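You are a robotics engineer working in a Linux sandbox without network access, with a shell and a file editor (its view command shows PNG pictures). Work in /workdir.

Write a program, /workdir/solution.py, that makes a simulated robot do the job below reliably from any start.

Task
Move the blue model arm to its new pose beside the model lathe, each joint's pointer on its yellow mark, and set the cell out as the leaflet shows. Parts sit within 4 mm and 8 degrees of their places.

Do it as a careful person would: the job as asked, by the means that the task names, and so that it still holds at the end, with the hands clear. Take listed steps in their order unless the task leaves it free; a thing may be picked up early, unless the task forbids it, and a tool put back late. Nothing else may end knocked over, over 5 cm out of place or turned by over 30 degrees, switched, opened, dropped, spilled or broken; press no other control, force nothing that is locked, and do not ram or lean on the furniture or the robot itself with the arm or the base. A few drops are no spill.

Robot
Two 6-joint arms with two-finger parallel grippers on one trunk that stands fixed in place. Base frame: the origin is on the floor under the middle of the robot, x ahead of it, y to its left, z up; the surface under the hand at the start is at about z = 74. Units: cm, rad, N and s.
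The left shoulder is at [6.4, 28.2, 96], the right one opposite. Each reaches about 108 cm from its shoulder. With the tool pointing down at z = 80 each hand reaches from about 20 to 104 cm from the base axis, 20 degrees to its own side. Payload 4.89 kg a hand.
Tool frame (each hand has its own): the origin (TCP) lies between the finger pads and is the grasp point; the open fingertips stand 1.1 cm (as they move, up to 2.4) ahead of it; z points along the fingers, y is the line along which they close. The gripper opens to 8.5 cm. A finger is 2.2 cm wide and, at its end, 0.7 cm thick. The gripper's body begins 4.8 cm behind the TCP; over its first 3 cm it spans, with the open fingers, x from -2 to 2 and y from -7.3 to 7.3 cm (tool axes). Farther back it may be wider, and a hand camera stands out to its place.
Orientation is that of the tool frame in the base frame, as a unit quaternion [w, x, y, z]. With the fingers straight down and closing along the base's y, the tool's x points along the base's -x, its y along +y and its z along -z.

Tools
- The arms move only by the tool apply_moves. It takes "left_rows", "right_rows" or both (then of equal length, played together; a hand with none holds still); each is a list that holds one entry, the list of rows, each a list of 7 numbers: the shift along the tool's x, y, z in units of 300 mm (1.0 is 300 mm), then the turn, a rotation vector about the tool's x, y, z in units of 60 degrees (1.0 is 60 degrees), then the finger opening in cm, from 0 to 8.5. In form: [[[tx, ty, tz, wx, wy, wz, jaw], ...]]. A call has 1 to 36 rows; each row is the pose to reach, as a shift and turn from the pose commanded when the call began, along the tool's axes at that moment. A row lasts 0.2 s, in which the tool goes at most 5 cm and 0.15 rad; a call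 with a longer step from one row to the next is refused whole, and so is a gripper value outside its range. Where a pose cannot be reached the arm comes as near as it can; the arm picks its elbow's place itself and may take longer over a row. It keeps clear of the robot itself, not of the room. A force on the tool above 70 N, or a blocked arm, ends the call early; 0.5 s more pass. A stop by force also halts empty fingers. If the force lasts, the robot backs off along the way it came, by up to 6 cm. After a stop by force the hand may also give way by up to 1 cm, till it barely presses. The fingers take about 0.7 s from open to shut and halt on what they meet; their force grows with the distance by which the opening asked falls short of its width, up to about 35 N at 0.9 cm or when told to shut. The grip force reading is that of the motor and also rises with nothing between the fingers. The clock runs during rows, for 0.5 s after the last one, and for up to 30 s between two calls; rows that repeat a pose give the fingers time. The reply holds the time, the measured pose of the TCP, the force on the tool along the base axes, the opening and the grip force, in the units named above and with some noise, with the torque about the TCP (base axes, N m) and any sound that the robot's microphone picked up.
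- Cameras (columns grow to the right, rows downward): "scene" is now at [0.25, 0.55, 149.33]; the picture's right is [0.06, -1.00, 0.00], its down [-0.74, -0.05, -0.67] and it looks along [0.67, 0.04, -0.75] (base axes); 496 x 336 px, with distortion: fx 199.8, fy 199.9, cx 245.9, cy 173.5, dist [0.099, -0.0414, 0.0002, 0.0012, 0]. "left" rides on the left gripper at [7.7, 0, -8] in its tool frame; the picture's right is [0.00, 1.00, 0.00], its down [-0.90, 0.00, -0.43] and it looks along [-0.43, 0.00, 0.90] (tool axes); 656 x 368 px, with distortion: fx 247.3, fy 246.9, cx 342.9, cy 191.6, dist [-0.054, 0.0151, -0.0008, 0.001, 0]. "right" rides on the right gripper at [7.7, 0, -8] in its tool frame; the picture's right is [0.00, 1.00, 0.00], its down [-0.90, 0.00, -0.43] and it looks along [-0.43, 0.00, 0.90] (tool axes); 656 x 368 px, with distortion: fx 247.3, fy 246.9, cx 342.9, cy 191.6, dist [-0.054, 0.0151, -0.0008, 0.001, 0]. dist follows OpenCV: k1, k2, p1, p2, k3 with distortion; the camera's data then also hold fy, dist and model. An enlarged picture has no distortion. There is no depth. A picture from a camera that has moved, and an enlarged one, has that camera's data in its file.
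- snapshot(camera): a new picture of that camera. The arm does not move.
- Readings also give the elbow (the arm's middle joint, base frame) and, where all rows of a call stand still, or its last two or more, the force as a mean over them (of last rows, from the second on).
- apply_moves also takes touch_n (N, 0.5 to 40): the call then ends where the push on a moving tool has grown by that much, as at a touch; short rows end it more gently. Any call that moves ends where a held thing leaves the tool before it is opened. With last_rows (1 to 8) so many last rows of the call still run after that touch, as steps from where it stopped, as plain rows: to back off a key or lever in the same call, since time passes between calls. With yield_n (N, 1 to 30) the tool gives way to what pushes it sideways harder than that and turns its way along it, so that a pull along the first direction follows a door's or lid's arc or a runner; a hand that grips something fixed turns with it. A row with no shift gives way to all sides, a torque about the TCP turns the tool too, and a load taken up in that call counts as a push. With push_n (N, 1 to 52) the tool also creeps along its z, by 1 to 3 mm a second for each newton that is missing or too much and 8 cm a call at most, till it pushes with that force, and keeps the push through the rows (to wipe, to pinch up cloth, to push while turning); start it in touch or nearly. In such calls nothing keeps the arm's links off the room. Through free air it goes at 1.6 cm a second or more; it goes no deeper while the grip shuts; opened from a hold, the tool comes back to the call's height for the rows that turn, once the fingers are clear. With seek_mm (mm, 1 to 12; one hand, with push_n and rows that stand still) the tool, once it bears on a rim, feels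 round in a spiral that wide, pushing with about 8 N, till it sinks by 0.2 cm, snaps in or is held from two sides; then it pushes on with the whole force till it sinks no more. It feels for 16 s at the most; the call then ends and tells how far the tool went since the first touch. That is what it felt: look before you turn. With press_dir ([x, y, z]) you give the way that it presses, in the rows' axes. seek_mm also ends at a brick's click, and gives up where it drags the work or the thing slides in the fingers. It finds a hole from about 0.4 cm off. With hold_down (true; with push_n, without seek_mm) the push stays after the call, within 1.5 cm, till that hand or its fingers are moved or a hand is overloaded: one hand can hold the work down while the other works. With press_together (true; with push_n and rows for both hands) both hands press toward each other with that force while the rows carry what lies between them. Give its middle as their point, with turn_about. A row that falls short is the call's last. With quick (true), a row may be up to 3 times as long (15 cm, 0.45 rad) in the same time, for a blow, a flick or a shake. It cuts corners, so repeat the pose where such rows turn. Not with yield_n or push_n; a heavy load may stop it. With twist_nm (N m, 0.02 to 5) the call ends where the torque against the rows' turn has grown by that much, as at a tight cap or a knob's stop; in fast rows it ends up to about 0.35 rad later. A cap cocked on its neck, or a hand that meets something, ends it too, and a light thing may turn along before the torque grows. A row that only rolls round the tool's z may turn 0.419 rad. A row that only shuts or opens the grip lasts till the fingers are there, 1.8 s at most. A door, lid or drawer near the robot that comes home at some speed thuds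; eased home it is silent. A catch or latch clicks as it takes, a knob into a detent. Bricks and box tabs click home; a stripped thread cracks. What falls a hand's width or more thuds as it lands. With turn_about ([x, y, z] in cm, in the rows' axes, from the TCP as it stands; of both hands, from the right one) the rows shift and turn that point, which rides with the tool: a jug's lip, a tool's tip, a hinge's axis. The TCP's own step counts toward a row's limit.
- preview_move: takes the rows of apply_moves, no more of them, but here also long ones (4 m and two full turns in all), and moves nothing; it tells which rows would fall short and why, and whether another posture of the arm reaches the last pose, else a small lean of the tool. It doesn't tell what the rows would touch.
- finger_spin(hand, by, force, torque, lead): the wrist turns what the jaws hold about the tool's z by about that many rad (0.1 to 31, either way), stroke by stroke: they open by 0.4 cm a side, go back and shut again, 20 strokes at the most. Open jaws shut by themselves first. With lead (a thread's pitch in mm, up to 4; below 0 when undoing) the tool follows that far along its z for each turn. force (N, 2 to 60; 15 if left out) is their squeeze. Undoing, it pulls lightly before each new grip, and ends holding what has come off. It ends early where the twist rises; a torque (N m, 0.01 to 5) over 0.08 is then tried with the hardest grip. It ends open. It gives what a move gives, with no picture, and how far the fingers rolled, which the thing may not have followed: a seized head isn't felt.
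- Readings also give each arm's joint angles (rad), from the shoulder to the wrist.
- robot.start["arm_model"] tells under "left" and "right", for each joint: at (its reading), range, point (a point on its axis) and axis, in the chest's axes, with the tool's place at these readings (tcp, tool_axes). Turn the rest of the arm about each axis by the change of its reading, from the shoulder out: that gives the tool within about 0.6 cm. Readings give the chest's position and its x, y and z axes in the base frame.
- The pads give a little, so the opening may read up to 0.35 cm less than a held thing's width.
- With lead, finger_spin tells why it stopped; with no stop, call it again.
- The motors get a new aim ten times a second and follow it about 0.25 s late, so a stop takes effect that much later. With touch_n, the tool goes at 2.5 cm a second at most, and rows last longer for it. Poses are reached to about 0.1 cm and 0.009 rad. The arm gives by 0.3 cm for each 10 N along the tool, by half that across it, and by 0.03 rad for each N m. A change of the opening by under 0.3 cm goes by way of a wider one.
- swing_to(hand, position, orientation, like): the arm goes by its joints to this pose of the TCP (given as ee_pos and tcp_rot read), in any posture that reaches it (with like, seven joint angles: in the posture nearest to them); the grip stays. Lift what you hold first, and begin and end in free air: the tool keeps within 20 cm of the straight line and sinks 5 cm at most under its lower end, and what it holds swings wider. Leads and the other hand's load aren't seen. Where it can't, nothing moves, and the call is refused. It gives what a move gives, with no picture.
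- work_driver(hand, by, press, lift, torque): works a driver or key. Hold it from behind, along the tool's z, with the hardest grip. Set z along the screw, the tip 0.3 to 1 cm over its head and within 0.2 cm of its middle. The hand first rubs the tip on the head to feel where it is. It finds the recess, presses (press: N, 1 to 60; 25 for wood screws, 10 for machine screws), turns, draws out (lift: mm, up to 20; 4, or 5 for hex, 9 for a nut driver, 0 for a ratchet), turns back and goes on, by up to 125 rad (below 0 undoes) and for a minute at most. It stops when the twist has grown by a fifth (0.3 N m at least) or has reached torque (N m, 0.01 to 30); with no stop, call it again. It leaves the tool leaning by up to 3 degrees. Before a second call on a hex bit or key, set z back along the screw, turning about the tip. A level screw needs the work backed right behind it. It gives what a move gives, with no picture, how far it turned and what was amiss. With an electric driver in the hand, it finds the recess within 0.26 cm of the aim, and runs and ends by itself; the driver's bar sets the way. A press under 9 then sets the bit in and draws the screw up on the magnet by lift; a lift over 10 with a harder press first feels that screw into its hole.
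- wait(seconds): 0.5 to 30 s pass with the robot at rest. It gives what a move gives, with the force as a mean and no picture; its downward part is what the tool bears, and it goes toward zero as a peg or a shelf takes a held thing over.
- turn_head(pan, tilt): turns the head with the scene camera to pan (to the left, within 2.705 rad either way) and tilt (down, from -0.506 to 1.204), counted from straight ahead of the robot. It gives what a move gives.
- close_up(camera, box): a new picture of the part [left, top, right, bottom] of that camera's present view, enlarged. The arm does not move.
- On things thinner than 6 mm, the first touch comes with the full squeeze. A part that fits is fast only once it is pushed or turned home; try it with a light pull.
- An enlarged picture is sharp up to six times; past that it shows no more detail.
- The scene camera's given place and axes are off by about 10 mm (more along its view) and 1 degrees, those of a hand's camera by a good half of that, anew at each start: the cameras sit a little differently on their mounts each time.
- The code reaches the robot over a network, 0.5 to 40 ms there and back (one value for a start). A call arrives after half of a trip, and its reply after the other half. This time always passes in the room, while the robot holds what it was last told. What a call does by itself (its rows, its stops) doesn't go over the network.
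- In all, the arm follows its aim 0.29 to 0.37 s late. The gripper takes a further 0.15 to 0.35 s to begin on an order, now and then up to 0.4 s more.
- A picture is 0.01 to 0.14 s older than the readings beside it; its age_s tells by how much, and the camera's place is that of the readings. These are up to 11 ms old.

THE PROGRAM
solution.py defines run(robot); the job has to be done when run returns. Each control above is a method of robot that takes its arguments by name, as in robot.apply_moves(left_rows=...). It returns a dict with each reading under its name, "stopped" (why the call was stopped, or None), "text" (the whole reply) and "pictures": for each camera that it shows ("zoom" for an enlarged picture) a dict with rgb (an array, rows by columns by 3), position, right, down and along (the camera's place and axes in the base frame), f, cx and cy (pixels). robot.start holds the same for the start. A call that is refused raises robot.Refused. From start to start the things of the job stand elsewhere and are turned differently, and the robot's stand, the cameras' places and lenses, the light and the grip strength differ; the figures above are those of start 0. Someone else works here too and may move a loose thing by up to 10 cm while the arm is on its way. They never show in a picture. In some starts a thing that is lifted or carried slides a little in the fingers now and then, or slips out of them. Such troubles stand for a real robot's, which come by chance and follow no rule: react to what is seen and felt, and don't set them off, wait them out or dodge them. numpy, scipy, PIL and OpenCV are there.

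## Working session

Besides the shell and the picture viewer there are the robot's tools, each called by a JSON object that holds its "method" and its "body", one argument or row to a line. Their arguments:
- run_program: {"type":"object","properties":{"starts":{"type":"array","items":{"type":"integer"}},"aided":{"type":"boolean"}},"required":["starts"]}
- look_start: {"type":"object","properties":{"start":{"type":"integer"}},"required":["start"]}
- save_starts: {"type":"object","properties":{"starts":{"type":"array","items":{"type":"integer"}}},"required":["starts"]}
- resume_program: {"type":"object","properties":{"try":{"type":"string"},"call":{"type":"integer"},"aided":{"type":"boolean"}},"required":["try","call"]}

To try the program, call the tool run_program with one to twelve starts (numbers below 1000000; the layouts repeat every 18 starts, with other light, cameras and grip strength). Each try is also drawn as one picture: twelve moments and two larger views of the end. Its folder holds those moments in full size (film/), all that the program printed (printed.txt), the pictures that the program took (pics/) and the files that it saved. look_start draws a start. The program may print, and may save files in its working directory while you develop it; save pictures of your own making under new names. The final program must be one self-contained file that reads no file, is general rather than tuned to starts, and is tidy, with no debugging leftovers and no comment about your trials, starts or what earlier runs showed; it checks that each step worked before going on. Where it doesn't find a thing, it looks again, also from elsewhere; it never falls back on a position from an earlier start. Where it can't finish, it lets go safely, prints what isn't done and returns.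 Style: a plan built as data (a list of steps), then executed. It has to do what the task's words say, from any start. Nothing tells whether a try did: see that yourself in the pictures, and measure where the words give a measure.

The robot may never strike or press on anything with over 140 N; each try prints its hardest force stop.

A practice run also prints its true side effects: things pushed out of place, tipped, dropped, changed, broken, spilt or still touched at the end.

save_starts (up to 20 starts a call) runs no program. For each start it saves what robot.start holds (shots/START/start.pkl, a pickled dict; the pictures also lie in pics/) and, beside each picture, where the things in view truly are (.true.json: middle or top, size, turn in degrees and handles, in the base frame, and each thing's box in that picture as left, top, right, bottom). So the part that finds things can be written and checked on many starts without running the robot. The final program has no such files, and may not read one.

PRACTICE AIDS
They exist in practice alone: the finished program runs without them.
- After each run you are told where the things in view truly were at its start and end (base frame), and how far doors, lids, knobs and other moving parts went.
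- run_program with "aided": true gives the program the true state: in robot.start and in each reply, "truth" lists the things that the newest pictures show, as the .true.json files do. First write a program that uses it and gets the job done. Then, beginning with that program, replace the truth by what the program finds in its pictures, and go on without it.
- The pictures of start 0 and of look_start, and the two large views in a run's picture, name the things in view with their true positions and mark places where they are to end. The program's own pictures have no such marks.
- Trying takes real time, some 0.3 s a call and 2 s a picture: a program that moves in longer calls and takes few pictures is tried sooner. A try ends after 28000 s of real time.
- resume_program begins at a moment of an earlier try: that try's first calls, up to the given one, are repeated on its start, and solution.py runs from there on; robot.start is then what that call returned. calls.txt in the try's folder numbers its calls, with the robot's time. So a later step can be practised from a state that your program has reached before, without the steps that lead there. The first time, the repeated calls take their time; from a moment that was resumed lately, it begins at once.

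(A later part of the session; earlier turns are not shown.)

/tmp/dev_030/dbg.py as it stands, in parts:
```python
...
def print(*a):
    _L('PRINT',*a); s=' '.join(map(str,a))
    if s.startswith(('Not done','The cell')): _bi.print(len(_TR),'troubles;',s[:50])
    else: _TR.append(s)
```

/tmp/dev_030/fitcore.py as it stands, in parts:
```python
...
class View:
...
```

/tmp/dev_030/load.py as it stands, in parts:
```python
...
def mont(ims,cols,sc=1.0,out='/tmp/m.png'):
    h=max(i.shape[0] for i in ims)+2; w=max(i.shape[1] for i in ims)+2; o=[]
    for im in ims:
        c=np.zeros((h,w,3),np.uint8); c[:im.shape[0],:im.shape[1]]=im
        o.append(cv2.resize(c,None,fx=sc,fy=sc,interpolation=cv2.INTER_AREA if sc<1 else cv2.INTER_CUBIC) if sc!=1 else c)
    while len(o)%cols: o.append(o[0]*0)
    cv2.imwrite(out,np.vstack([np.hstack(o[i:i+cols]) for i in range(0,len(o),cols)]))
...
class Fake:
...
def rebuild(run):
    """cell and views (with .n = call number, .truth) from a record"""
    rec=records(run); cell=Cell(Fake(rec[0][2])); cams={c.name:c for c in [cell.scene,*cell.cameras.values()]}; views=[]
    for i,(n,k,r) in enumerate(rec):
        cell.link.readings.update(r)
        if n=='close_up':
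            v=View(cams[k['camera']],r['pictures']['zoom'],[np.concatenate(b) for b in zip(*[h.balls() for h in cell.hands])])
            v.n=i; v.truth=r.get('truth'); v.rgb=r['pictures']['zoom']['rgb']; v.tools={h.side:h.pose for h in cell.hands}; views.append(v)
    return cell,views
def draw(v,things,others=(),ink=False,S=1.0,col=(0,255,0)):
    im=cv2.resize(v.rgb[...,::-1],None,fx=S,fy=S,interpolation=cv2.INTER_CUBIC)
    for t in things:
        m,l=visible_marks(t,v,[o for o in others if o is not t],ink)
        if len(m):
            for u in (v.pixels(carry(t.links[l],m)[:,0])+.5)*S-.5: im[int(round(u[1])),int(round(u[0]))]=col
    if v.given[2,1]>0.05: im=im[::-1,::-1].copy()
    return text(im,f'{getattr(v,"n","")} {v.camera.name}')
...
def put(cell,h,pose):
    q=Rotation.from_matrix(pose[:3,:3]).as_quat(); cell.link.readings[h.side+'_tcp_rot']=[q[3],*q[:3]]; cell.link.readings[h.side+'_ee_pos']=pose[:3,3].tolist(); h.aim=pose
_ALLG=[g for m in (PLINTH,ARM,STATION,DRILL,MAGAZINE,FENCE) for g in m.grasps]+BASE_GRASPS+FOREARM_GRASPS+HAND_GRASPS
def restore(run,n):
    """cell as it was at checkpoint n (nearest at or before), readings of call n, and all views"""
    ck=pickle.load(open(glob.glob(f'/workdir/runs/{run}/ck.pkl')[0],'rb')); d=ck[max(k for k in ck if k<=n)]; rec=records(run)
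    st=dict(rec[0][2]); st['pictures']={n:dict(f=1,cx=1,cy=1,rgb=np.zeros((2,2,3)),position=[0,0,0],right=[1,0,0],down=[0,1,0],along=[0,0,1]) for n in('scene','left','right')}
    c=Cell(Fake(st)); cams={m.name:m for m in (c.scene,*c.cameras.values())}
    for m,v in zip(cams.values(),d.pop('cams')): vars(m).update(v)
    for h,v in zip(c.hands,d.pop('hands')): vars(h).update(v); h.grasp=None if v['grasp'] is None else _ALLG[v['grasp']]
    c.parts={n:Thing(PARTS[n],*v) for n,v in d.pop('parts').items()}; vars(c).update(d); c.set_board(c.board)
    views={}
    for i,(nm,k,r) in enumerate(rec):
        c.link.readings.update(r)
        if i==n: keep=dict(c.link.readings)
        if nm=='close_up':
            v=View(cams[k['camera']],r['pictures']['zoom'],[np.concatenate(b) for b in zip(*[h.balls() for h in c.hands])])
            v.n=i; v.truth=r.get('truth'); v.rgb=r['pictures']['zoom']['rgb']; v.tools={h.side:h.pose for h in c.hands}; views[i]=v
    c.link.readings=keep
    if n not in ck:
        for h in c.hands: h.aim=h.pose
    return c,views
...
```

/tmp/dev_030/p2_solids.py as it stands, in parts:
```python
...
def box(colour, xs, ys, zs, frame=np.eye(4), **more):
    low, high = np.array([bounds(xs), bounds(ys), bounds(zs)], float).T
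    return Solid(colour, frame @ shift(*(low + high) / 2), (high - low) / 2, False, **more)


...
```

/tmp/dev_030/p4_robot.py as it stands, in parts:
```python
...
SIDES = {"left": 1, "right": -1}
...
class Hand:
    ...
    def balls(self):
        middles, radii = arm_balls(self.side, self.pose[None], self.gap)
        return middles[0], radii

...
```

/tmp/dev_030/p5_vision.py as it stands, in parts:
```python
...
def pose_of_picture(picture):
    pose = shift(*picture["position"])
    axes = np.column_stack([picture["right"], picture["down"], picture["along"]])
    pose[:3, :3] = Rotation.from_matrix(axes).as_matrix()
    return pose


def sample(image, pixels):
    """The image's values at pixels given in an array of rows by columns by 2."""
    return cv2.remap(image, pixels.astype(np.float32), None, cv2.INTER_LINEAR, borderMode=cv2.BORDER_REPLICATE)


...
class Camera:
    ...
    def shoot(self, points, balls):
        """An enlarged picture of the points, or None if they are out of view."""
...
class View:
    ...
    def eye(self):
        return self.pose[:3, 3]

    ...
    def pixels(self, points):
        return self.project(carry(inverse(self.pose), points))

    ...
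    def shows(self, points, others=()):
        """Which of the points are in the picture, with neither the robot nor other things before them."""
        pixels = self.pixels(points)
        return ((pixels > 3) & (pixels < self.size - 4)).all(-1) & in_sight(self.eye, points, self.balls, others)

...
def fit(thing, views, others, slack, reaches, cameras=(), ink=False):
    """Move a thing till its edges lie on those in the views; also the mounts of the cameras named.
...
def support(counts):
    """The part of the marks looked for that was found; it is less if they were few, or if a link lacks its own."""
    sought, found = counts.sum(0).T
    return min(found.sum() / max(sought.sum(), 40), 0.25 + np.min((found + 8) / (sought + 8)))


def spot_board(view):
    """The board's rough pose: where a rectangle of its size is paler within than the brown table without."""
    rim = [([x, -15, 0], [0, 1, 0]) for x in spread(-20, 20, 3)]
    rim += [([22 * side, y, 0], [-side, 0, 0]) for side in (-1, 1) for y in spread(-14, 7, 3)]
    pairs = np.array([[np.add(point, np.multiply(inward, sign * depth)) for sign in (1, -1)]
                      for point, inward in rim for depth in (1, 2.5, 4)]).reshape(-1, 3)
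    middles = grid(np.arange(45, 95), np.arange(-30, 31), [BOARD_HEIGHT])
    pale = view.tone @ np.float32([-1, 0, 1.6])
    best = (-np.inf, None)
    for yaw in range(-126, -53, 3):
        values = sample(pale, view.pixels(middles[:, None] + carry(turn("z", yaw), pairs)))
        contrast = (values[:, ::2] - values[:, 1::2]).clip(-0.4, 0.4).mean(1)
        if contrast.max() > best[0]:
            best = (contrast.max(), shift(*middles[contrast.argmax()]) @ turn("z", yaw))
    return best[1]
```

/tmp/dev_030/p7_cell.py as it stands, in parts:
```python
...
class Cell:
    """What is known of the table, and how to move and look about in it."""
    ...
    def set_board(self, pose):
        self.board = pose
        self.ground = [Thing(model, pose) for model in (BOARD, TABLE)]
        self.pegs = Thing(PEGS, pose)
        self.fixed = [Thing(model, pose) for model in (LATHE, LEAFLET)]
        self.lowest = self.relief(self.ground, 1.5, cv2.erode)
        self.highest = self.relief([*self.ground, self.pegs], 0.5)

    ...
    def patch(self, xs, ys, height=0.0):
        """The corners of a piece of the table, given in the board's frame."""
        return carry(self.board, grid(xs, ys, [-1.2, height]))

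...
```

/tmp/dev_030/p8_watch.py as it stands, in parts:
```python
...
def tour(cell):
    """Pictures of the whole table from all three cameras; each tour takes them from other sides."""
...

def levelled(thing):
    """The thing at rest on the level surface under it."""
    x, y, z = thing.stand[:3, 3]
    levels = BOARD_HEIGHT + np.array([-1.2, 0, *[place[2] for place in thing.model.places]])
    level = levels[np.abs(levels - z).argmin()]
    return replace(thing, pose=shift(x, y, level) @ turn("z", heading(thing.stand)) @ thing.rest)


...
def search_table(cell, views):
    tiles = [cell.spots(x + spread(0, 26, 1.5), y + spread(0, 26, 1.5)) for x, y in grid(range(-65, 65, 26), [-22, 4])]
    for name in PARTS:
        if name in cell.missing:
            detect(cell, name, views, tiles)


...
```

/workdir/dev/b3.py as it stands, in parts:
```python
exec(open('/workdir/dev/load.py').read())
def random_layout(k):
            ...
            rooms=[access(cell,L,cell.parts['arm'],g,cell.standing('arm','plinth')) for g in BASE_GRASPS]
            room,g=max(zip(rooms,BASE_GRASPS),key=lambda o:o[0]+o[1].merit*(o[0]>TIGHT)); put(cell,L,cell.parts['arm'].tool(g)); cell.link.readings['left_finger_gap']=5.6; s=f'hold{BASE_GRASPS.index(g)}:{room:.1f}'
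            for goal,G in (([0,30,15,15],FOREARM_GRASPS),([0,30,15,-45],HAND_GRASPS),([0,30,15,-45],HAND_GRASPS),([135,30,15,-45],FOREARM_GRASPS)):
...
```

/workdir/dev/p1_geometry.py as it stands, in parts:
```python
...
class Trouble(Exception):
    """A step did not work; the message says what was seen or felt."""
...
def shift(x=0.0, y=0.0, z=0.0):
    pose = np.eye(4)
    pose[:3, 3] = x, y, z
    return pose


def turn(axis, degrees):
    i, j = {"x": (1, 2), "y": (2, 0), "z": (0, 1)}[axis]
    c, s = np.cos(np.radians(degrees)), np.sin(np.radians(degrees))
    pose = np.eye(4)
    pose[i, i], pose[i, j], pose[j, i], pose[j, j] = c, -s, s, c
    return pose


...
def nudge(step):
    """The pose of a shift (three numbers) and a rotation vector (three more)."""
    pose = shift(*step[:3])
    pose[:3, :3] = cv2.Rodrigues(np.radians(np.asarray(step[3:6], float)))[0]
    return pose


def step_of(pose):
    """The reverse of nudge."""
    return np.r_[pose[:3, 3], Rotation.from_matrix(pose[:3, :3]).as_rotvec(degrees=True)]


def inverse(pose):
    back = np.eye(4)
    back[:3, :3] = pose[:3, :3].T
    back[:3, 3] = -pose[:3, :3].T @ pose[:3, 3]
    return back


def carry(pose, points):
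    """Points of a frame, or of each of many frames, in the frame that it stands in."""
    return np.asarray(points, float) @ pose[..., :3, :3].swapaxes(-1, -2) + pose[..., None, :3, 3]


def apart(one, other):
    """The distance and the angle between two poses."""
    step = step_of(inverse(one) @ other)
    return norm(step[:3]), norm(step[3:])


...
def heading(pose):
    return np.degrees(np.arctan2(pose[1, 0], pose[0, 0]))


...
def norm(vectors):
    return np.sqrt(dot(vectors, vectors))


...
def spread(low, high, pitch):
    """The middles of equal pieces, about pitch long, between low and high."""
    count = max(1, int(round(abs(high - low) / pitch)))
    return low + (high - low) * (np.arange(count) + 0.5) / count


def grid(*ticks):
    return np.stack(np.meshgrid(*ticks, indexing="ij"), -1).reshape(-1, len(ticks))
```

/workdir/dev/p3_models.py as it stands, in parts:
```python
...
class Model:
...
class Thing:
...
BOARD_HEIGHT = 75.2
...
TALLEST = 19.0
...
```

```bash
cd /workdir && cat > dev/cal.py <<'EOF'
exec(open('/workdir/dev/load.py').read())
from PIL import Image
def pic(f):
    p=json.load(open(f[:-4]+'.json')); p['rgb']=np.array(Image.open(f).convert('RGB')); return p
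def survey_views(run):
    d=f'/workdir/runs/{run}/pics/'
    st={'pictures':{n:pic(d+f'000_{n}.png') for n in ('scene','left','right')}}
    seat=np.eye(4); seat[:3,:3]=Rotation.from_matrix(np.column_stack([[0,1,0],[-.9026,0,-.4305],[-.4305,0,.9026]])).as_matrix(); seat[:3,3]=[7.7,0,-8]
    for s in SIDES:
        T=pose_of_picture(st['pictures'][s])@inverse(seat); q=Rotation.from_matrix(T[:3,:3]).as_quat()
        st[s+'_tcp_rot']=[q[3],*q[:3]]; st[s+'_ee_pos']=T[:3,3].tolist(); st[s+'_finger_gap']=8.5
    cell=Cell(Fake(st)); views=[]; fs=sorted(glob.glob(d+'*_zoom.png'))[:36]
    for i,f in enumerate(fs):
        p=pic(f); k=i%18
        name='scene' if p['position'][2]>145 and abs(p['position'][0])<8 else 'left' if k<8 else 'right'
        for h in cell.hands:
            put(cell,h,pose_of_picture(p)@inverse(seat) if h.side==name else h.rest)
        cam={c.name:c for c in [cell.scene,*cell.cameras.values()]}[name]
        v=View(cam,p,[np.concatenate(b) for b in zip(*[h.balls() for h in cell.hands])]); v.rgb=p['rgb']; v.n=i; views.append(v)
    return cell,views
def calib(cell,views,show=True):
    view=views[0]; cell.set_board(spot_board(view)); r0=cell.board
    cell.set_board(fit(cell.ground[0],[view],cell.fixed,[5,5,0,0,0,5],[3,1.5,.8])[0].pose); r1=cell.board
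    cams=[cell.scene,*cell.cameras.values()]; vs=views[1:18]; out=[]
    for reaches,ink in (([4,2.5,1.5,.8,.5],False),([.5,.3,.2,.15],True)):
        b,counts=fit(cell.ground[0],vs,cell.fixed,[5,5,0,0,0,3],reaches,cams,ink); cell.set_board(b.pose)
        out.append((b.pose,[c.mount for c in cams],[support(counts[[v.camera is c for v in vs]]) for c in cams]))
    return r0,r1,out
if __name__=='__main__':
    for run in sys.argv[1:]:
        cell,views=survey_views(run); r0,r1,out=calib(cell,views)
        print(run,'rough',r0[:2,3],round(heading(r0)),r1[:2,3],round(heading(r1),1))
        for b,ms,s in out: print('   ',b[:2,3],round(heading(b),1),np.array(s),*[np.round(step_of(m),1) for m in ms])
EOF
ls runs | grep ^032 | xargs -P 6 -n 1 python3 dev/cal.py
```

```text
032_start199 rough [67. -5.] -90 [66.376 -5.194] -90.0
    [63.903 -4.919] -89.9 [0.994 0.871 0.807] [-0.  -0.  -0.6 -1.2 -0.2 -0.2] [ 0.4 -0.6  0.2  0.3 -0.8  0.2] [-0.   0.5 -0.6  0.  -0.  -0. ]
    [63.893 -4.928] -90.0 [0.933 0.729 0.865] [ 0.1 -0.2 -0.7 -1.4 -0.3 -0.2] [ 0.3 -0.7  0.2  0.3 -0.8  0.3] [ 0.   0.5 -0.5 -0.  -0.  -0.1]
032_start198 rough [65.  3.] -93 [64.79   3.402] -91.5
    [63.896  5.005] -90.0 [0.968 0.778 0.757] [-0.3  0.  -2.7 -0.2 -1.  -0.7] [ 0.2 -0.2  0.8 -0.3  0.2  0.3] [ 0.5 -0.3  0.3 -0.   0.2  0.4]
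    [63.857  4.916] -90.1 [0.95  0.854 0.697] [-0.1 -0.2 -2.8 -0.3 -1.  -0.6] [ 0.3 -0.3  0.9 -0.5  0.   0.3] [ 0.8 -0.3  0.3  0.1 -0.2  0.3]
032_start200 rough [ 74. -11.] -90 [ 74.028 -11.024] -90.3
    [73.96  -9.878] -90.0 [0.983 0.926 0.93 ] [-0.1 -0.6 -1.7 -0.2 -0.4 -0.2] [-0.2 -0.1  0.5  0.2  0.   0.1] [ 0.1 -0.1  0.4 -0.4 -0.1  0.2]
    [73.993 -9.927] -89.9 [0.946 0.798 0.909] [ 0.1 -0.9 -1.9 -0.4 -0.5 -0.2] [-0.1 -0.   0.5  0.3 -0.  -0.1] [-0.  -0.2  0.7 -0.5  0.   0.2]
032_start202 rough [64.  0.] -87 [63.866  0.154] -89.4
    [64.066 -0.03 ] -90.0 [1.    0.692 0.889] [-0.2  0.2 -0.4  0.2  0.2  0.5] [-0.1  0.8  0.1  0.2 -0.5 -0.5] [ 0.2  0.7 -0.1  0.3 -0.2 -0.2]
    [64.024 -0.056] -90.0 [0.913 0.59  0.851] [-0.2  0.3 -0.3  0.3  0.2  0.5] [-0.3  0.8  0.2  0.1 -0.4 -0.2] [ 0.1  0.6 -0.1  0.2 -0.1 -0.1]
032_start201 rough [66. 11.] -90 [65.509 10.826] -89.6
    [63.928 10.107] -89.9 [0.997 0.846 0.74 ] [ 0.2  0.2  0.5 -0.8  0.4  0.2] [-0.3  0.3  1.1  0.6 -0.5  0.1] [ 0.3  0.4 -0.3 -0.1  0.1  0.3]
    [63.929 10.108] -89.9 [0.978 0.888 0.766] [ 0.3  0.1  0.6 -0.9  0.4  0.3] [-0.4  0.2  1.1  0.5 -0.3  0.2] [ 0.2  0.5 -0.2  0.   0.3  0.4]
032_start203 rough [ 73. -10.] -90 [ 73.494 -10.618] -89.4
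    [74.035 -9.827] -90.0 [0.978 0.857 0.703] [-0.2 -0.   0.6  0.  -0.3  0.5] [ 0.6 -0.1  0.3 -0.5 -0.1  0.3] [-0.3 -0.1  0.7  0.8 -0.9  0. ]
    [74.067 -9.884] -90.0 [0.954 0.778 0.889] [ 0.1 -0.2  0.7 -0.1 -0.4  0.6] [ 0.8 -0.1  0.2 -0.5 -0.3  0.1] [-0.3 -0.2  0.9  0.7 -0.9 -0. ]
032_start204 rough [58. -4.] -90 [59.094 -4.284] -90.0
    [58.976 -5.095] -90.0 [0.944 0.727 0.754] [ 0.6 -0.3 -0.2 -0.1  0.1  0.2] [ 0.6  0.1 -0.7  0.6  0.8 -0.2] [ 0.2  0.4  0.1 -0.7 -0.4 -0.5]
    [58.947 -5.053] -90.0 [0.924 0.697 0.955] [ 0.9 -0.5 -0.2 -0.3 -0.1  0.3] [ 0.7  0.2 -0.4  0.8  0.7 -0.2] [ 0.1  0.3  0.2 -0.8 -0.2 -0.4]
032_start205 rough [69. -5.] -90 [68.711 -5.191] -90.0
    [69.109 -5.077] -90.0 [1.    0.719 0.904] [-0.2 -0.3 -0.1 -0.   0.   0. ] [-0.  -0.   0.2  0.1  0.3 -0.4] [ 0.5  0.5 -0.1 -0.1 -0.3  0.4]
    [69.062 -5.091] -90.1 [0.947 0.572 0.952] [-0.4 -0.4 -0.2 -0.1  0.1  0. ] [-0.2 -0.3  0.2 -0.2  0.4 -0.2] [ 0.4  0.4 -0.1 -0.2 -0.1  0.5]
032_start206 rough [65.  5.] -90 [64.641  4.503] -90.7
    [63.966  5.202] -90.0 [0.992 0.934 0.863] [-0.2  0.   0.1 -0.4 -0.5 -0.5] [ 0.  -0.1 -0.4 -0.2 -0.3 -0.3] [ 0.3 -0.3  0.2  0.4 -0.2 -0.3]
    [64.03   5.117] -90.1 [0.97  0.693 0.922] [ 0.  -0.2  0.2 -0.4 -0.5 -0.4] [ 0.  -0.3 -0.4 -0.5 -0.2 -0.5] [ 0.3 -0.4  0.5  0.3 -0.1 -0.2]
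032_start207 rough [63.  4.] -90 [63.174  4.386] -90.4
    [63.94  5.21] -90.0 [0.976 0.875 0.757] [-0.2 -0.  -0.7  0.5 -0.5 -0.3] [-0.4 -0.1 -0.9 -0.   0.3  0.2] [-0.8 -0.1 -0.   0.8  0.3 -0.1]
    [63.911  5.23 ] -89.9 [0.929 0.87  0.519] [ 0.   0.  -0.8  0.5 -0.6 -0.3] [-0.4 -0.2 -0.9 -0.1  0.4  0.2] [-0.7 -0.3  0.3  0.5  0.3 -0.2]
032_start208 rough [69. 14.] -90 [69.536 13.366] -90.8
    [69.16  12.507] -90.1 [0.994 0.438 0.607] [-0.3  0.4 -0.4  0.1  0.5 -0.7] [-5.6  0.8  0.7  0.8  6.6  3.1] [ 0.6  0.4 -0.5 -0.2 -0.6  0. ]
    [69.015 12.225] -89.8 [0.929 0.169 0.306] [-1.4  0.5 -0.4  0.   1.2 -1. ] [-5.5  0.9  0.6  1.2  6.6  2.3] [ 0.3  0.3 -0.7 -0.4 -0.2  0.1]
032_start209 rough [57. 11.] -90 [57.542 10.294] -90.6
    [58.948  9.93 ] -90.0 [0.997 0.666 0.847] [ 0.2 -0.3  0.6  0.5  0.1 -0.7] [-0.2  0.3  1.3 -0.4 -0.4 -0.3] [ 0.   0.   0.6  1.  -0.5 -1.1]
    [58.929  9.948] -90.0 [0.951 0.6   0.96 ] [ 0.3 -0.3  0.5  0.5  0.  -0.7] [-0.2  0.2  1.5 -0.4 -0.3 -0.3] [-0.1 -0.1  0.7  0.8 -0.4 -1. ]
```

```bash
cd /workdir && grep -l "find the board" runs/*/printed.txt runs/*/log.txt 2>/dev/null | head; grep -h "^find the board" runs/*/printed.txt | sort | uniq -c; ls runs | wc -l
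cat > /tmp/c2.py <<'EOF'
exec(open('/workdir/dev/cal.py').read().split("if __name__")[0])
cell,views=survey_views('032_start208')
r0,r1,out=calib(cell,views)
cams=[cell.scene,*cell.cameras.values()]
for c in cams: c.mount=np.eye(4)
cell.set_board(r1)
mont([cv2.resize(draw(v,cell.ground[:1],cell.fixed),None,fx=420/max(v.rgb.shape),fy=420/max(v.rgb.shape)) for v in views[:16]],4)
EOF
python3 /tmp/c2.py
```

```text
runs/032_start208/printed.txt
runs/016_start0/log.txt
runs/016_start2/log.txt
runs/016_start3/log.txt
runs/016_start4/log.txt
runs/019_start0/log.txt
runs/019_start2/log.txt
runs/019_start3/log.txt
runs/019_start5/log.txt
runs/020_start11/log.txt
      1 find the board: the left camera does not show the board's printed outlines where they belong
134
```

View /tmp/m.png

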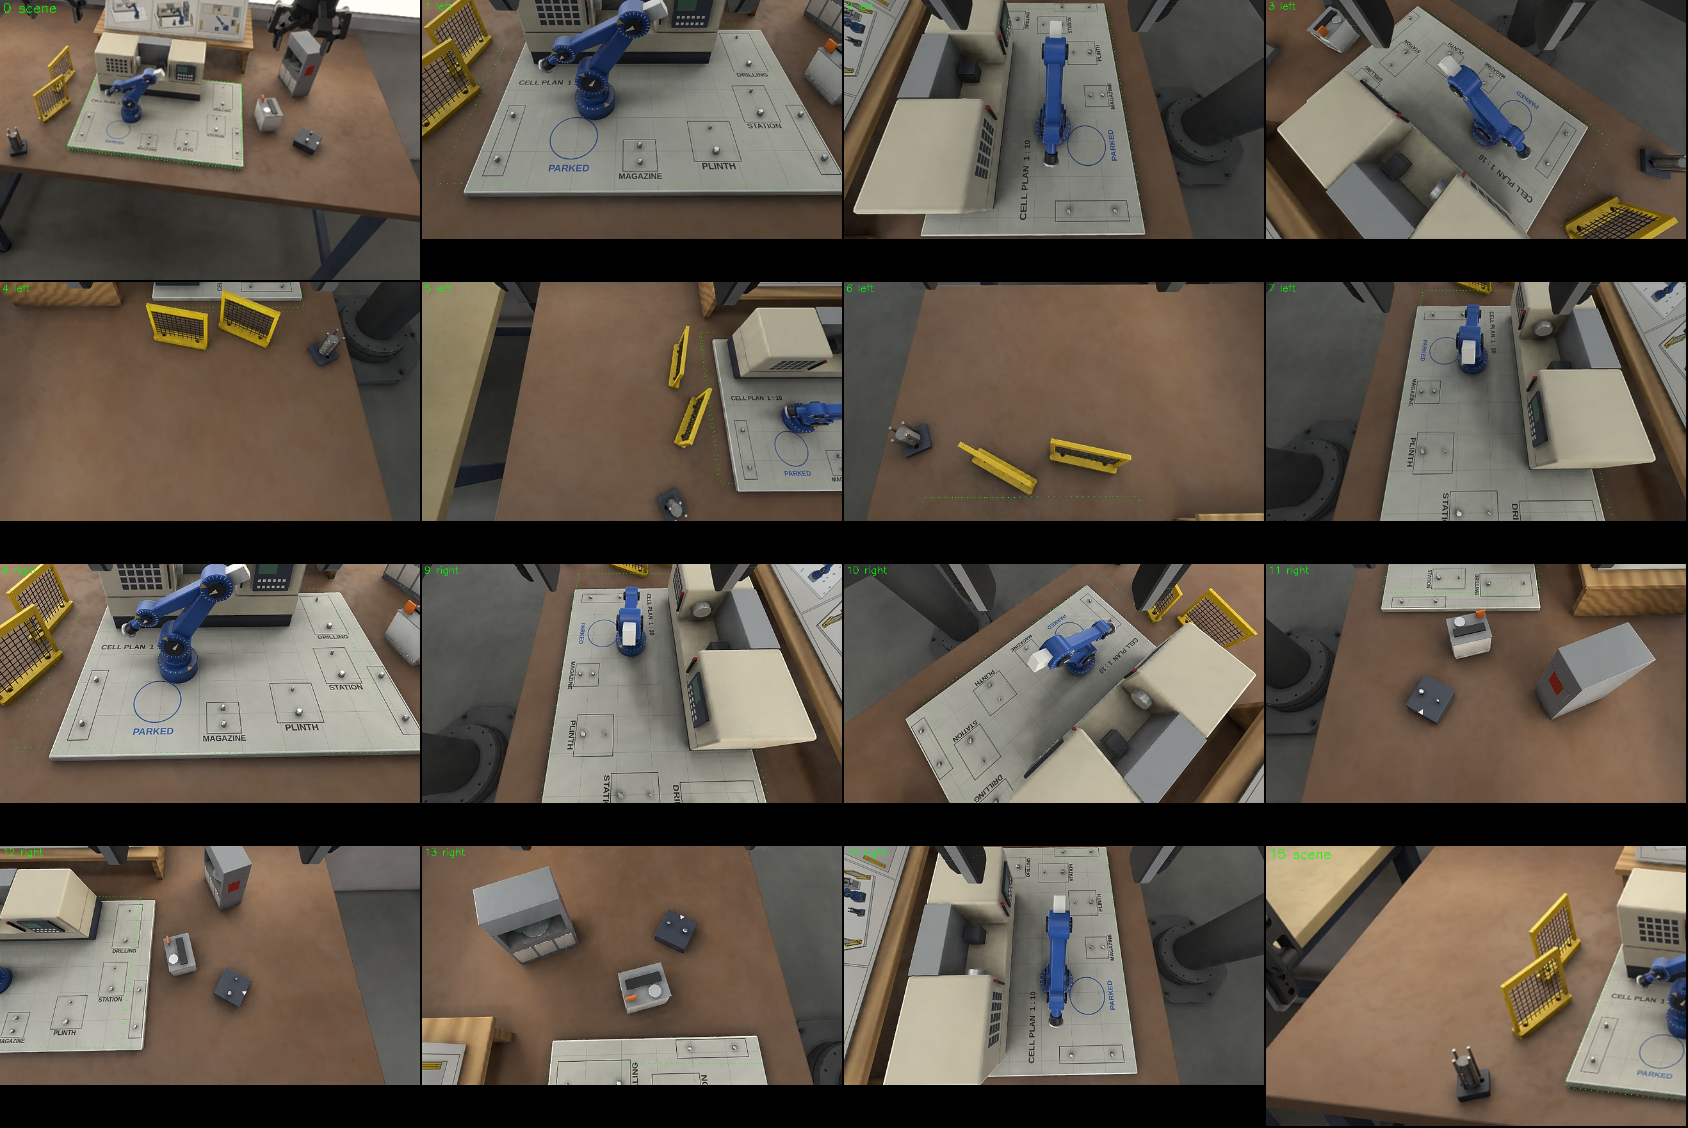

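```bash
cd /workdir && cat dev/ed.py | head -40; cp dev/p5_vision.py /tmp/p5_old.py; cp dev/p8_watch.py /tmp/p8_old.py; python3 - <<'EOF'
exec(open('/workdir/dev/ed.py').read())
s=open('/workdir/dev/p5_vision.py').read()
i=s.index('def spot_board')
s=s[:i]+'''def spot_board(views, middle, reach):
    """The board's rough pose near a middle: where a rectangle of its size is paler within than the table without."""
    rim = [([x, -15, 0], [0, 1, 0]) for x in spread(-20, 20, 3)]
    rim += [([22 * side, y, 0], [-side, 0, 0]) for side in (-1, 1) for y in spread(-14, 7, 3)]
    pairs = np.array([[np.add(point, np.multiply(inward, sign * depth)) for sign in (1, -1)]
                      for point, inward in rim for depth in (1, 2.5, 4)]).reshape(-1, 3)
    middles = middle + grid(range(-reach, reach + 1), range(-reach, reach + 1), [0])
    pales = {view: view.tone @ np.float32([-1, 0, 1.6]) for view in views}
    best = (-np.inf, None)
    for yaw in range(-126, -53, 3):
        points = middles[:, None] + carry(turn("z", yaw), pairs)
        values = np.hstack([sample(pale, view.pixels(points)) for view, pale in pales.items()])
        contrast = (values[:, ::2] - values[:, 1::2]).clip(-0.4, 0.4).mean(1)
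        if contrast.max() > best[0]:
            best = (contrast.max(), shift(*middles[contrast.argmax()]) @ turn("z", yaw))
    return best[1]
'''
open('/workdir/dev/p5_vision.py','w').write(s)
s=open('/workdir/dev/p8_watch.py').read()
i=s.index('def survey'); j=s.index('def levelled')
s=s[:i]+'''def locate_board(cell, views, middle, reach):
    cell.set_board(spot_board(views, middle, reach))
    cell.set_board(fit(cell.ground[0], views, cell.fixed, [5, 5, 0, 0, 0, 5], [2.5, 1.5, 0.8])[0].pose)


def calibrate(cell, views):
    """Learn from the board how the cameras sit and see colours.

    The scene camera alone may misplace it by several cm, so it is first turned to agree with the hands' cameras.
    """
    outlines = [cell.patch([-22, 22], [-15, 15])]
    locate_board(cell, [view for view in views if view.camera.hand], cell.board[:3, 3], 10)
    outlines.insert(0, cell.patch([-22, 22], [-15, 15]))
    turned = Rotation.align_vectors(*carry(inverse(cell.scene.pose), outlines))[0]
    cell.scene.mount = nudge(np.r_[0, 0, 0, turned.as_rotvec(degrees=True)])
    cameras = [cell.scene, *cell.cameras.values()]
    for reaches, ink in (([2.5, 1.5, 1.0, 0.8, 0.5], False), ([0.5, 0.3, 0.2, 0.15], True)):
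        board, counts = fit(cell.ground[0], views, cell.fixed, [5, 5, 0, 0, 0, 3], reaches, cameras, ink)
        cell.set_board(board.pose)
    blank = carry(cell.board, grid(spread(-21, 21, 1), spread(-14, 2, 1), [0]))
    for camera in cameras:
        own = [view for view in views if view.camera is camera]
        if support(counts[[view in own for view in views]]) < 0.35:
            raise Trouble(f"the {camera.name} camera does not show the board's printed outlines where they belong")
        tones = [view.tones(blank)[view.shows(blank, cell.fixed)] for view in own]
        camera.white = np.median(np.vstack(tones), 0)
    cell.calibrated = True


def survey(cell):
    """Find the board, learn the cameras from it, and find the parts."""
    for camera in (cell.scene, *cell.cameras.values()):
        camera.mount = np.eye(4)
    ahead = np.array([70, 0, BOARD_HEIGHT])
    locate_board(cell, [cell.shoot(cell.scene, ahead + grid([-30, 30], [-45, 45], [0]))], ahead, 28)
    cell.parts = {"unseen": Thing(Model("unseen", [box("grey", 130, (-22, 50), (0, TALLEST - 1))]), cell.board)}
    views = tour(cell)
    cell.parts = {}
    calibrate(cell, views)
    search_table(cell, views)


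'''+s[j:]
open('/workdir/dev/p8_watch.py','w').write(s)
EOF
cat > dev/cal2.py <<'EOF'
exec(open('/workdir/dev/cal.py').read().split("if __name__")[0])
def old(cell,vs):
    cams=[cell.scene,*cell.cameras.values()]
    for reaches,ink in (([4,2.5,1.5,.8,.5],False),([.5,.3,.2,.15],True)):
        b,counts=fit(cell.ground[0],vs,cell.fixed,[5,5,0,0,0,3],reaches,cams,ink); cell.set_board(b.pose)
    if min(support(counts[[v.camera is c for v in vs]]) for c in cams)<.35: raise Trouble('x')
run=sys.argv[1]; N=int(sys.argv[2]); cell,views=survey_views(run); views=views[:18]; cams=[cell.scene,*cell.cameras.values()]
given=[v.given.copy() for v in views]; rng=np.random.default_rng(int(run[-3:])); ref=None; line=[]
for k in range(N):
    extra={c:nudge(rng.normal(size=6)*(k>0)*([1,1,1.5,1.1,1.1,1.1] if c is cell.scene else [.4,.4,.6,.5,.5,.5])) for c in cams}
    for v,g in zip(views,given):
        v.given=g@extra[v.camera]; v.__dict__.pop('lattice',None)
    res=[]
    for f in (calibrate,old):
        for c in cams: c.mount=np.eye(4)
        locate_board(cell,views[:1],np.array([70,0,BOARD_HEIGHT]),28); r=cell.board; t=time.process_time()
        try: f(cell,views[1:]); ok=True
        except Trouble: ok=False
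        probe=carry(cell.board if ref is None else ref[0],grid([-35,0,35],[-12,10],[0,12]))
        rays=[carry(inverse(views[i].pose),probe if i==16 else probe[4:8]) for i in (16,1,8)]
        if ref is None: ref=(cell.board,rays)
        e=[max(norm(a/norm(a)[:,None]*norm(b)[:,None]-b)) for a,b in zip(rays,ref[1])]
        res.append(f"{'ok ' if ok else 'BAD'} {apart(cell.board,ref[0])[0]:.2f} {np.round(e,2)} {time.process_time()-t:.0f}s")
    print(run,k,f'rough {apart(r,ref[0])[0]:.1f} | new',res[0],'| old',res[1],flush=True)
EOF
nproc; ls runs | grep ^032 | OMP_NUM_THREADS=1 xargs -P 6 -I{} python3 dev/cal2.py {} 7 > /tmp/cal2.txt 2>&1; sort /tmp/cal2.txt
```

```text
def sub(f,a,b,n=1):
    import glob
    f=glob.glob(f'/workdir/dev/{f}*.py')[0]; s=open(f).read()
    assert s.count(a)>=1 and (n==0 or s.count(a)==n),(f,s.count(a),a)
    open(f,'w').write(s.replace(a,b))
def func(f,name,new):
    """replace a top-level def/class (with decorators kept) by new text"""
    import glob,re
    f=glob.glob(f'/workdir/dev/{f}*.py')[0]; s=open(f).read()
    m=re.search(r'^(def|class) '+name+r'\b.*?(?=\n\n\n|\n*\Z)',s,re.S|re.M); assert m,name
    open(f,'w').write(s[:m.start()]+new.strip('\n')+s[m.end():])
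def meth(f,name,new):
    import glob,re
    f=glob.glob(f'/workdir/dev/{f}*.py')[0]; s=open(f).read()
    m=re.search(r'^    def '+name+r'\b.*?(?=\n\n    def |\n\n    @|\n\n    # --|\n\n\n|\n*\Z)',s,re.S|re.M); assert m,name
    open(f,'w').write(s[:m.start()]+new.strip('\n')+s[m.end():])
2
032_start198 0 rough 1.8 | new ok  0.00 [0. 0. 0.] 3s | old ok  0.00 [0.01 0.   0.  ] 1s
032_start198 1 rough 3.7 | new ok  0.00 [0. 0. 0.] 3s | old ok  0.00 [0.02 0.01 0.01] 1s
032_start198 2 rough 2.2 | new ok  0.00 [0.02 0.   0.  ] 3s | old ok  0.00 [0.02 0.   0.  ] 1s
032_start198 3 rough 1.5 | new ok  0.00 [0.02 0.   0.  ] 3s | old ok  0.00 [0.05 0.   0.  ] 2s
032_start198 4 rough 2.8 | new ok  0.00 [0.05 0.   0.  ] 3s | old ok  0.00 [0.07 0.   0.  ] 2s
032_start198 5 rough 3.7 | new ok  0.00 [0. 0. 0.] 3s | old ok  0.00 [0.02 0.   0.  ] 2s
032_start198 6 rough 9.9 | new ok  0.00 [0.2 0.  0. ] 3s | old BAD 8.44 [9.32 1.24 1.51] 1s
032_start199 0 rough 2.5 | new ok  0.00 [0. 0. 0.] 3s | old ok  0.00 [0.01 0.   0.  ] 1s
032_start199 1 rough 5.1 | new ok  0.00 [0.11 0.   0.  ] 3s | old BAD 2.98 [2.59 0.09 0.02] 1s
032_start199 2 rough 1.8 | new ok  0.00 [0.01 0.   0.  ] 3s | old ok  0.00 [0.03 0.   0.  ] 2s
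032_start199 3 rough 6.0 | new ok  0.00 [0.02 0.   0.  ] 3s | old BAD 4.77 [4.29 0.18 0.05] 1s
032_start199 4 rough 4.1 | new ok  0.00 [0.03 0.   0.  ] 4s | old ok  0.00 [0.04 0.   0.  ] 2s
032_start199 5 rough 4.2 | new ok  0.00 [0.01 0.   0.  ] 3s | old BAD 0.72 [0.95 0.97 1.4 ] 2s
032_start199 6 rough 5.6 | new ok  0.00 [0.01 0.   0.  ] 3s | old BAD 5.17 [6.78 0.92 1.39] 2s
032_start200 0 rough 1.1 | new ok  0.00 [0. 0. 0.] 3s | old ok  0.00 [0.01 0.   0.  ] 1s
032_start200 1 rough 1.3 | new ok  0.00 [0.06 0.   0.  ] 3s | old ok  0.00 [0.06 0.   0.  ] 1s
032_start200 2 rough 4.3 | new ok  0.00 [0.07 0.   0.  ] 3s | old BAD 0.03 [0.06 4.92 0.02] 1s
032_start200 3 rough 2.3 | new ok  0.00 [0.04 0.   0.  ] 3s | old ok  0.00 [0.01 0.   0.  ] 2s
032_start200 4 rough 7.2 | new ok  0.00 [0.06 0.   0.  ] 3s | old BAD 4.70 [4.7  5.56 4.17] 2s
032_start200 5 rough 4.9 | new ok  0.00 [0.09 0.   0.  ] 3s | old ok  0.00 [0.36 0.   0.  ] 2s
032_start200 6 rough 1.4 | new ok  0.00 [0.06 0.   0.  ] 3s | old ok  0.00 [0.08 0.   0.  ] 1s
032_start201 0 rough 1.7 | new ok  0.00 [0. 0. 0.] 3s | old ok  0.00 [0.02 0.   0.  ] 1s
032_start201 1 rough 5.1 | new ok  0.00 [0.09 0.   0.  ] 3s | old BAD 2.24 [2.37 2.21 1.8 ] 1s
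032_start201 2 rough 2.9 | new ok  0.00 [0.09 0.   0.  ] 3s | old ok  0.00 [0.05 0.   0.  ] 1s
032_start201 3 rough 5.5 | new ok  0.00 [0.03 0.   0.  ] 3s | old BAD 2.14 [2.06 3.77 1.28] 1s
032_start201 4 rough 0.7 | new ok  0.00 [0.07 0.   0.  ] 4s | old ok  0.00 [0.05 0.   0.  ] 2s
032_start201 5 rough 9.3 | new ok  0.00 [0.03 0.   0.  ] 3s | old BAD 10.12 [9.41 1.72 1.81] 2s
032_start201 6 rough 4.2 | new ok  0.00 [0.04 0.   0.  ] 3s | old ok  0.01 [0.04 0.02 0.02] 1s
032_start202 0 rough 0.3 | new ok  0.00 [0. 0. 0.] 3s | old ok  0.00 [0. 0. 0.] 1s
032_start202 1 rough 3.1 | new ok  0.00 [0.03 0.   0.  ] 3s | old ok  0.00 [0.02 0.   0.  ] 1s
032_start202 2 rough 1.3 | new ok  0.00 [0.03 0.   0.  ] 3s | old ok  0.00 [0.02 0.   0.  ] 1s
032_start202 3 rough 3.6 | new ok  0.00 [0.12 0.   0.  ] 3s | old BAD 1.63 [1.82 1.32 0.59] 1s
032_start202 4 rough 1.4 | new ok  0.00 [0.07 0.   0.  ] 4s | old ok  0.00 [0.11 0.   0.  ] 2s
032_start202 5 rough 4.3 | new ok  0.00 [0. 0. 0.] 4s | old BAD 3.45 [3.52 2.4  1.01] 1s
032_start202 6 rough 5.3 | new ok  0.00 [0.01 0.   0.  ] 3s | old BAD 4.61 [4.87 1.43 0.28] 2s
032_start203 0 rough 0.9 | new ok  0.00 [0. 0. 0.] 3s | old ok  0.00 [0.01 0.   0.  ] 1s
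032_start203 1 rough 2.9 | new ok  0.00 [0.09 0.   0.  ] 3s | old ok  0.00 [0.11 0.   0.  ] 1s
032_start203 2 rough 4.6 | new ok  0.00 [0.1 0.  0. ] 3s | old BAD 2.44 [3.06 1.73 0.95] 1s
032_start203 3 rough 0.7 | new ok  0.00 [0.02 0.   0.  ] 3s | old ok  0.00 [0.02 0.   0.  ] 1s
032_start203 4 rough 5.9 | new ok  0.00 [0.04 0.   0.  ] 4s | old BAD 2.44 [2.49 2.61 2.17] 2s
032_start203 5 rough 2.9 | new ok  0.00 [0.05 0.   0.  ] 3s | old ok  0.00 [0.05 0.   0.  ] 2s
032_start203 6 rough 3.0 | new ok  0.00 [0.02 0.   0.  ] 3s | old ok  0.00 [0.04 0.   0.  ] 2s
032_start204 0 rough 0.8 | new ok  0.00 [0. 0. 0.] 3s | old ok  0.00 [0.01 0.   0.  ] 2s
032_start204 1 rough 1.7 | new ok  0.00 [0.01 0.   0.  ] 3s | old ok  0.00 [0.03 0.   0.  ] 1s
032_start204 2 rough 3.2 | new ok  0.00 [0.1 0.  0. ] 3s | old ok  0.00 [0.06 0.   0.  ] 1s
032_start204 3 rough 1.2 | new ok  0.00 [0.06 0.   0.  ] 3s | old ok  0.00 [0.08 0.   0.  ] 1s
032_start204 4 rough 3.9 | new ok  0.00 [0. 0. 0.] 3s | old ok  0.10 [0.18 0.11 0.15] 1s
032_start204 5 rough 1.9 | new ok  0.00 [0.01 0.   0.  ] 3s | old ok  0.00 [0.01 0.   0.  ] 2s
032_start204 6 rough 1.7 | new ok  0.00 [0.08 0.   0.  ] 3s | old ok  0.00 [0.06 0.   0.  ] 2s
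032_start205 0 rough 0.4 | new ok  0.00 [0. 0. 0.] 3s | old ok  0.00 [0.01 0.   0.  ] 2s
032_start205 1 rough 2.7 | new ok  0.00 [0.05 0.   0.  ] 3s | old ok  0.00 [0.03 0.   0.  ] 1s
032_start205 2 rough 6.9 | new ok  0.00 [0.02 0.01 0.  ] 3s | old BAD 6.58 [8.56 0.37 0.03] 2s
032_start205 3 rough 1.9 | new ok  0.00 [0.02 0.   0.  ] 3s | old ok  0.00 [0.04 0.   0.  ] 1s
032_start205 4 rough 2.3 | new ok  0.00 [0.03 0.   0.  ] 3s | old ok  0.00 [0.02 0.   0.  ] 1s
032_start205 5 rough 3.5 | new ok  0.00 [0.01 0.   0.  ] 3s | old ok  0.00 [0.02 0.01 0.  ] 1s
032_start205 6 rough 4.4 | new ok  0.00 [0.08 0.01 0.  ] 3s | old BAD 1.18 [1.4  0.98 1.75] 1s
032_start206 0 rough 0.9 | new ok  0.00 [0. 0. 0.] 3s | old ok  0.00 [0. 0. 0.] 2s
032_start206 1 rough 1.9 | new ok  0.00 [0.02 0.   0.  ] 3s | old ok  0.00 [0.01 0.   0.  ] 1s
032_start206 2 rough 3.3 | new ok  0.00 [0.04 0.   0.  ] 3s | old ok  0.00 [0.1 0.  0. ] 2s
032_start206 3 rough 2.9 | new ok  0.00 [0.01 0.   0.  ] 3s | old ok  0.00 [0.05 0.   0.  ] 1s
032_start206 4 rough 3.1 | new ok  0.00 [0.04 0.   0.  ] 3s | old ok  0.00 [0.04 0.   0.  ] 1s
032_start206 5 rough 5.8 | new ok  0.00 [0.07 0.   0.  ] 3s | old BAD 2.89 [2.61 0.05 0.14] 1s
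032_start206 6 rough 1.5 | new ok  0.00 [0.02 0.   0.  ] 3s | old ok  0.00 [0. 0. 0.] 1s
032_start207 0 rough 1.1 | new ok  0.00 [0. 0. 0.] 3s | old ok  0.00 [0.03 0.   0.  ] 1s
032_start207 1 rough 4.5 | new ok  0.00 [0.03 0.   0.  ] 3s | old ok  0.00 [0.08 0.   0.  ] 1s
032_start207 2 rough 1.9 | new ok  0.00 [0.05 0.   0.  ] 3s | old ok  0.00 [0.02 0.   0.  ] 1s
032_start207 3 rough 3.6 | new ok  0.00 [0.05 0.   0.  ] 3s | old BAD 1.64 [1.62 1.26 1.79] 2s
032_start207 4 rough 1.0 | new ok  0.00 [0.02 0.   0.  ] 3s | old ok  0.00 [0.02 0.   0.  ] 2s
032_start207 5 rough 3.8 | new ok  0.00 [0.13 0.   0.  ] 3s | old ok  0.00 [0.03 0.   0.  ] 1s
032_start207 6 rough 2.4 | new ok  0.00 [0.08 0.   0.  ] 3s | old ok  0.00 [0.05 0.   0.  ] 1s
032_start208 0 rough 3.5 | new ok  0.00 [0. 0. 0.] 4s | old BAD 2.35 [2.45 1.91 0.05] 1s
032_start208 1 rough 2.7 | new ok  0.00 [0.15 0.   0.  ] 3s | old ok  0.00 [0.26 0.   0.  ] 1s
032_start208 2 rough 7.9 | new ok  0.00 [0.09 0.   0.  ] 3s | old BAD 6.46 [7.87 1.71 1.8 ] 1s
032_start208 3 rough 1.4 | new ok  0.00 [0.02 0.   0.  ] 3s | old ok  0.00 [0.04 0.   0.  ] 2s
032_start208 4 rough 6.9 | new ok  0.00 [0.05 0.   0.  ] 3s | old BAD 4.62 [6.23 2.48 2.76] 1s
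032_start208 5 rough 3.5 | new ok  0.00 [0.02 0.   0.  ] 3s | old ok  0.00 [0.01 0.   0.  ] 1s
032_start208 6 rough 5.2 | new ok  0.00 [0.02 0.   0.  ] 3s | old BAD 2.53 [2.15 2.24 0.03] 1s
032_start209 0 rough 1.4 | new ok  0.00 [0. 0. 0.] 3s | old ok  0.00 [0.02 0.   0.  ] 1s
032_start209 1 rough 4.0 | new ok  0.00 [0.02 0.   0.  ] 3s | old BAD 2.88 [3.77 1.69 1.51] 1s
032_start209 2 rough 6.8 | new ok  0.00 [0.06 0.   0.  ] 3s | old BAD 4.63 [5.25 1.66 3.43] 2s
032_start209 3 rough 3.1 | new ok  0.00 [0.05 0.   0.  ] 3s | old ok  0.00 [0.04 0.   0.  ] 1s
032_start209 4 rough 1.9 | new ok  0.00 [0.06 0.   0.  ] 3s | old ok  0.00 [0.04 0.   0.  ] 1s
032_start209 5 rough 5.5 | new ok  0.00 [0.06 0.   0.  ] 3s | old BAD 6.58 [5.65 4.93 0.03] 1s
032_start209 6 rough 4.7 | new ok  0.00 [0.02 0.   0.  ] 3s | old ok  0.01 [0.03 0.07 0.01] 1s
```

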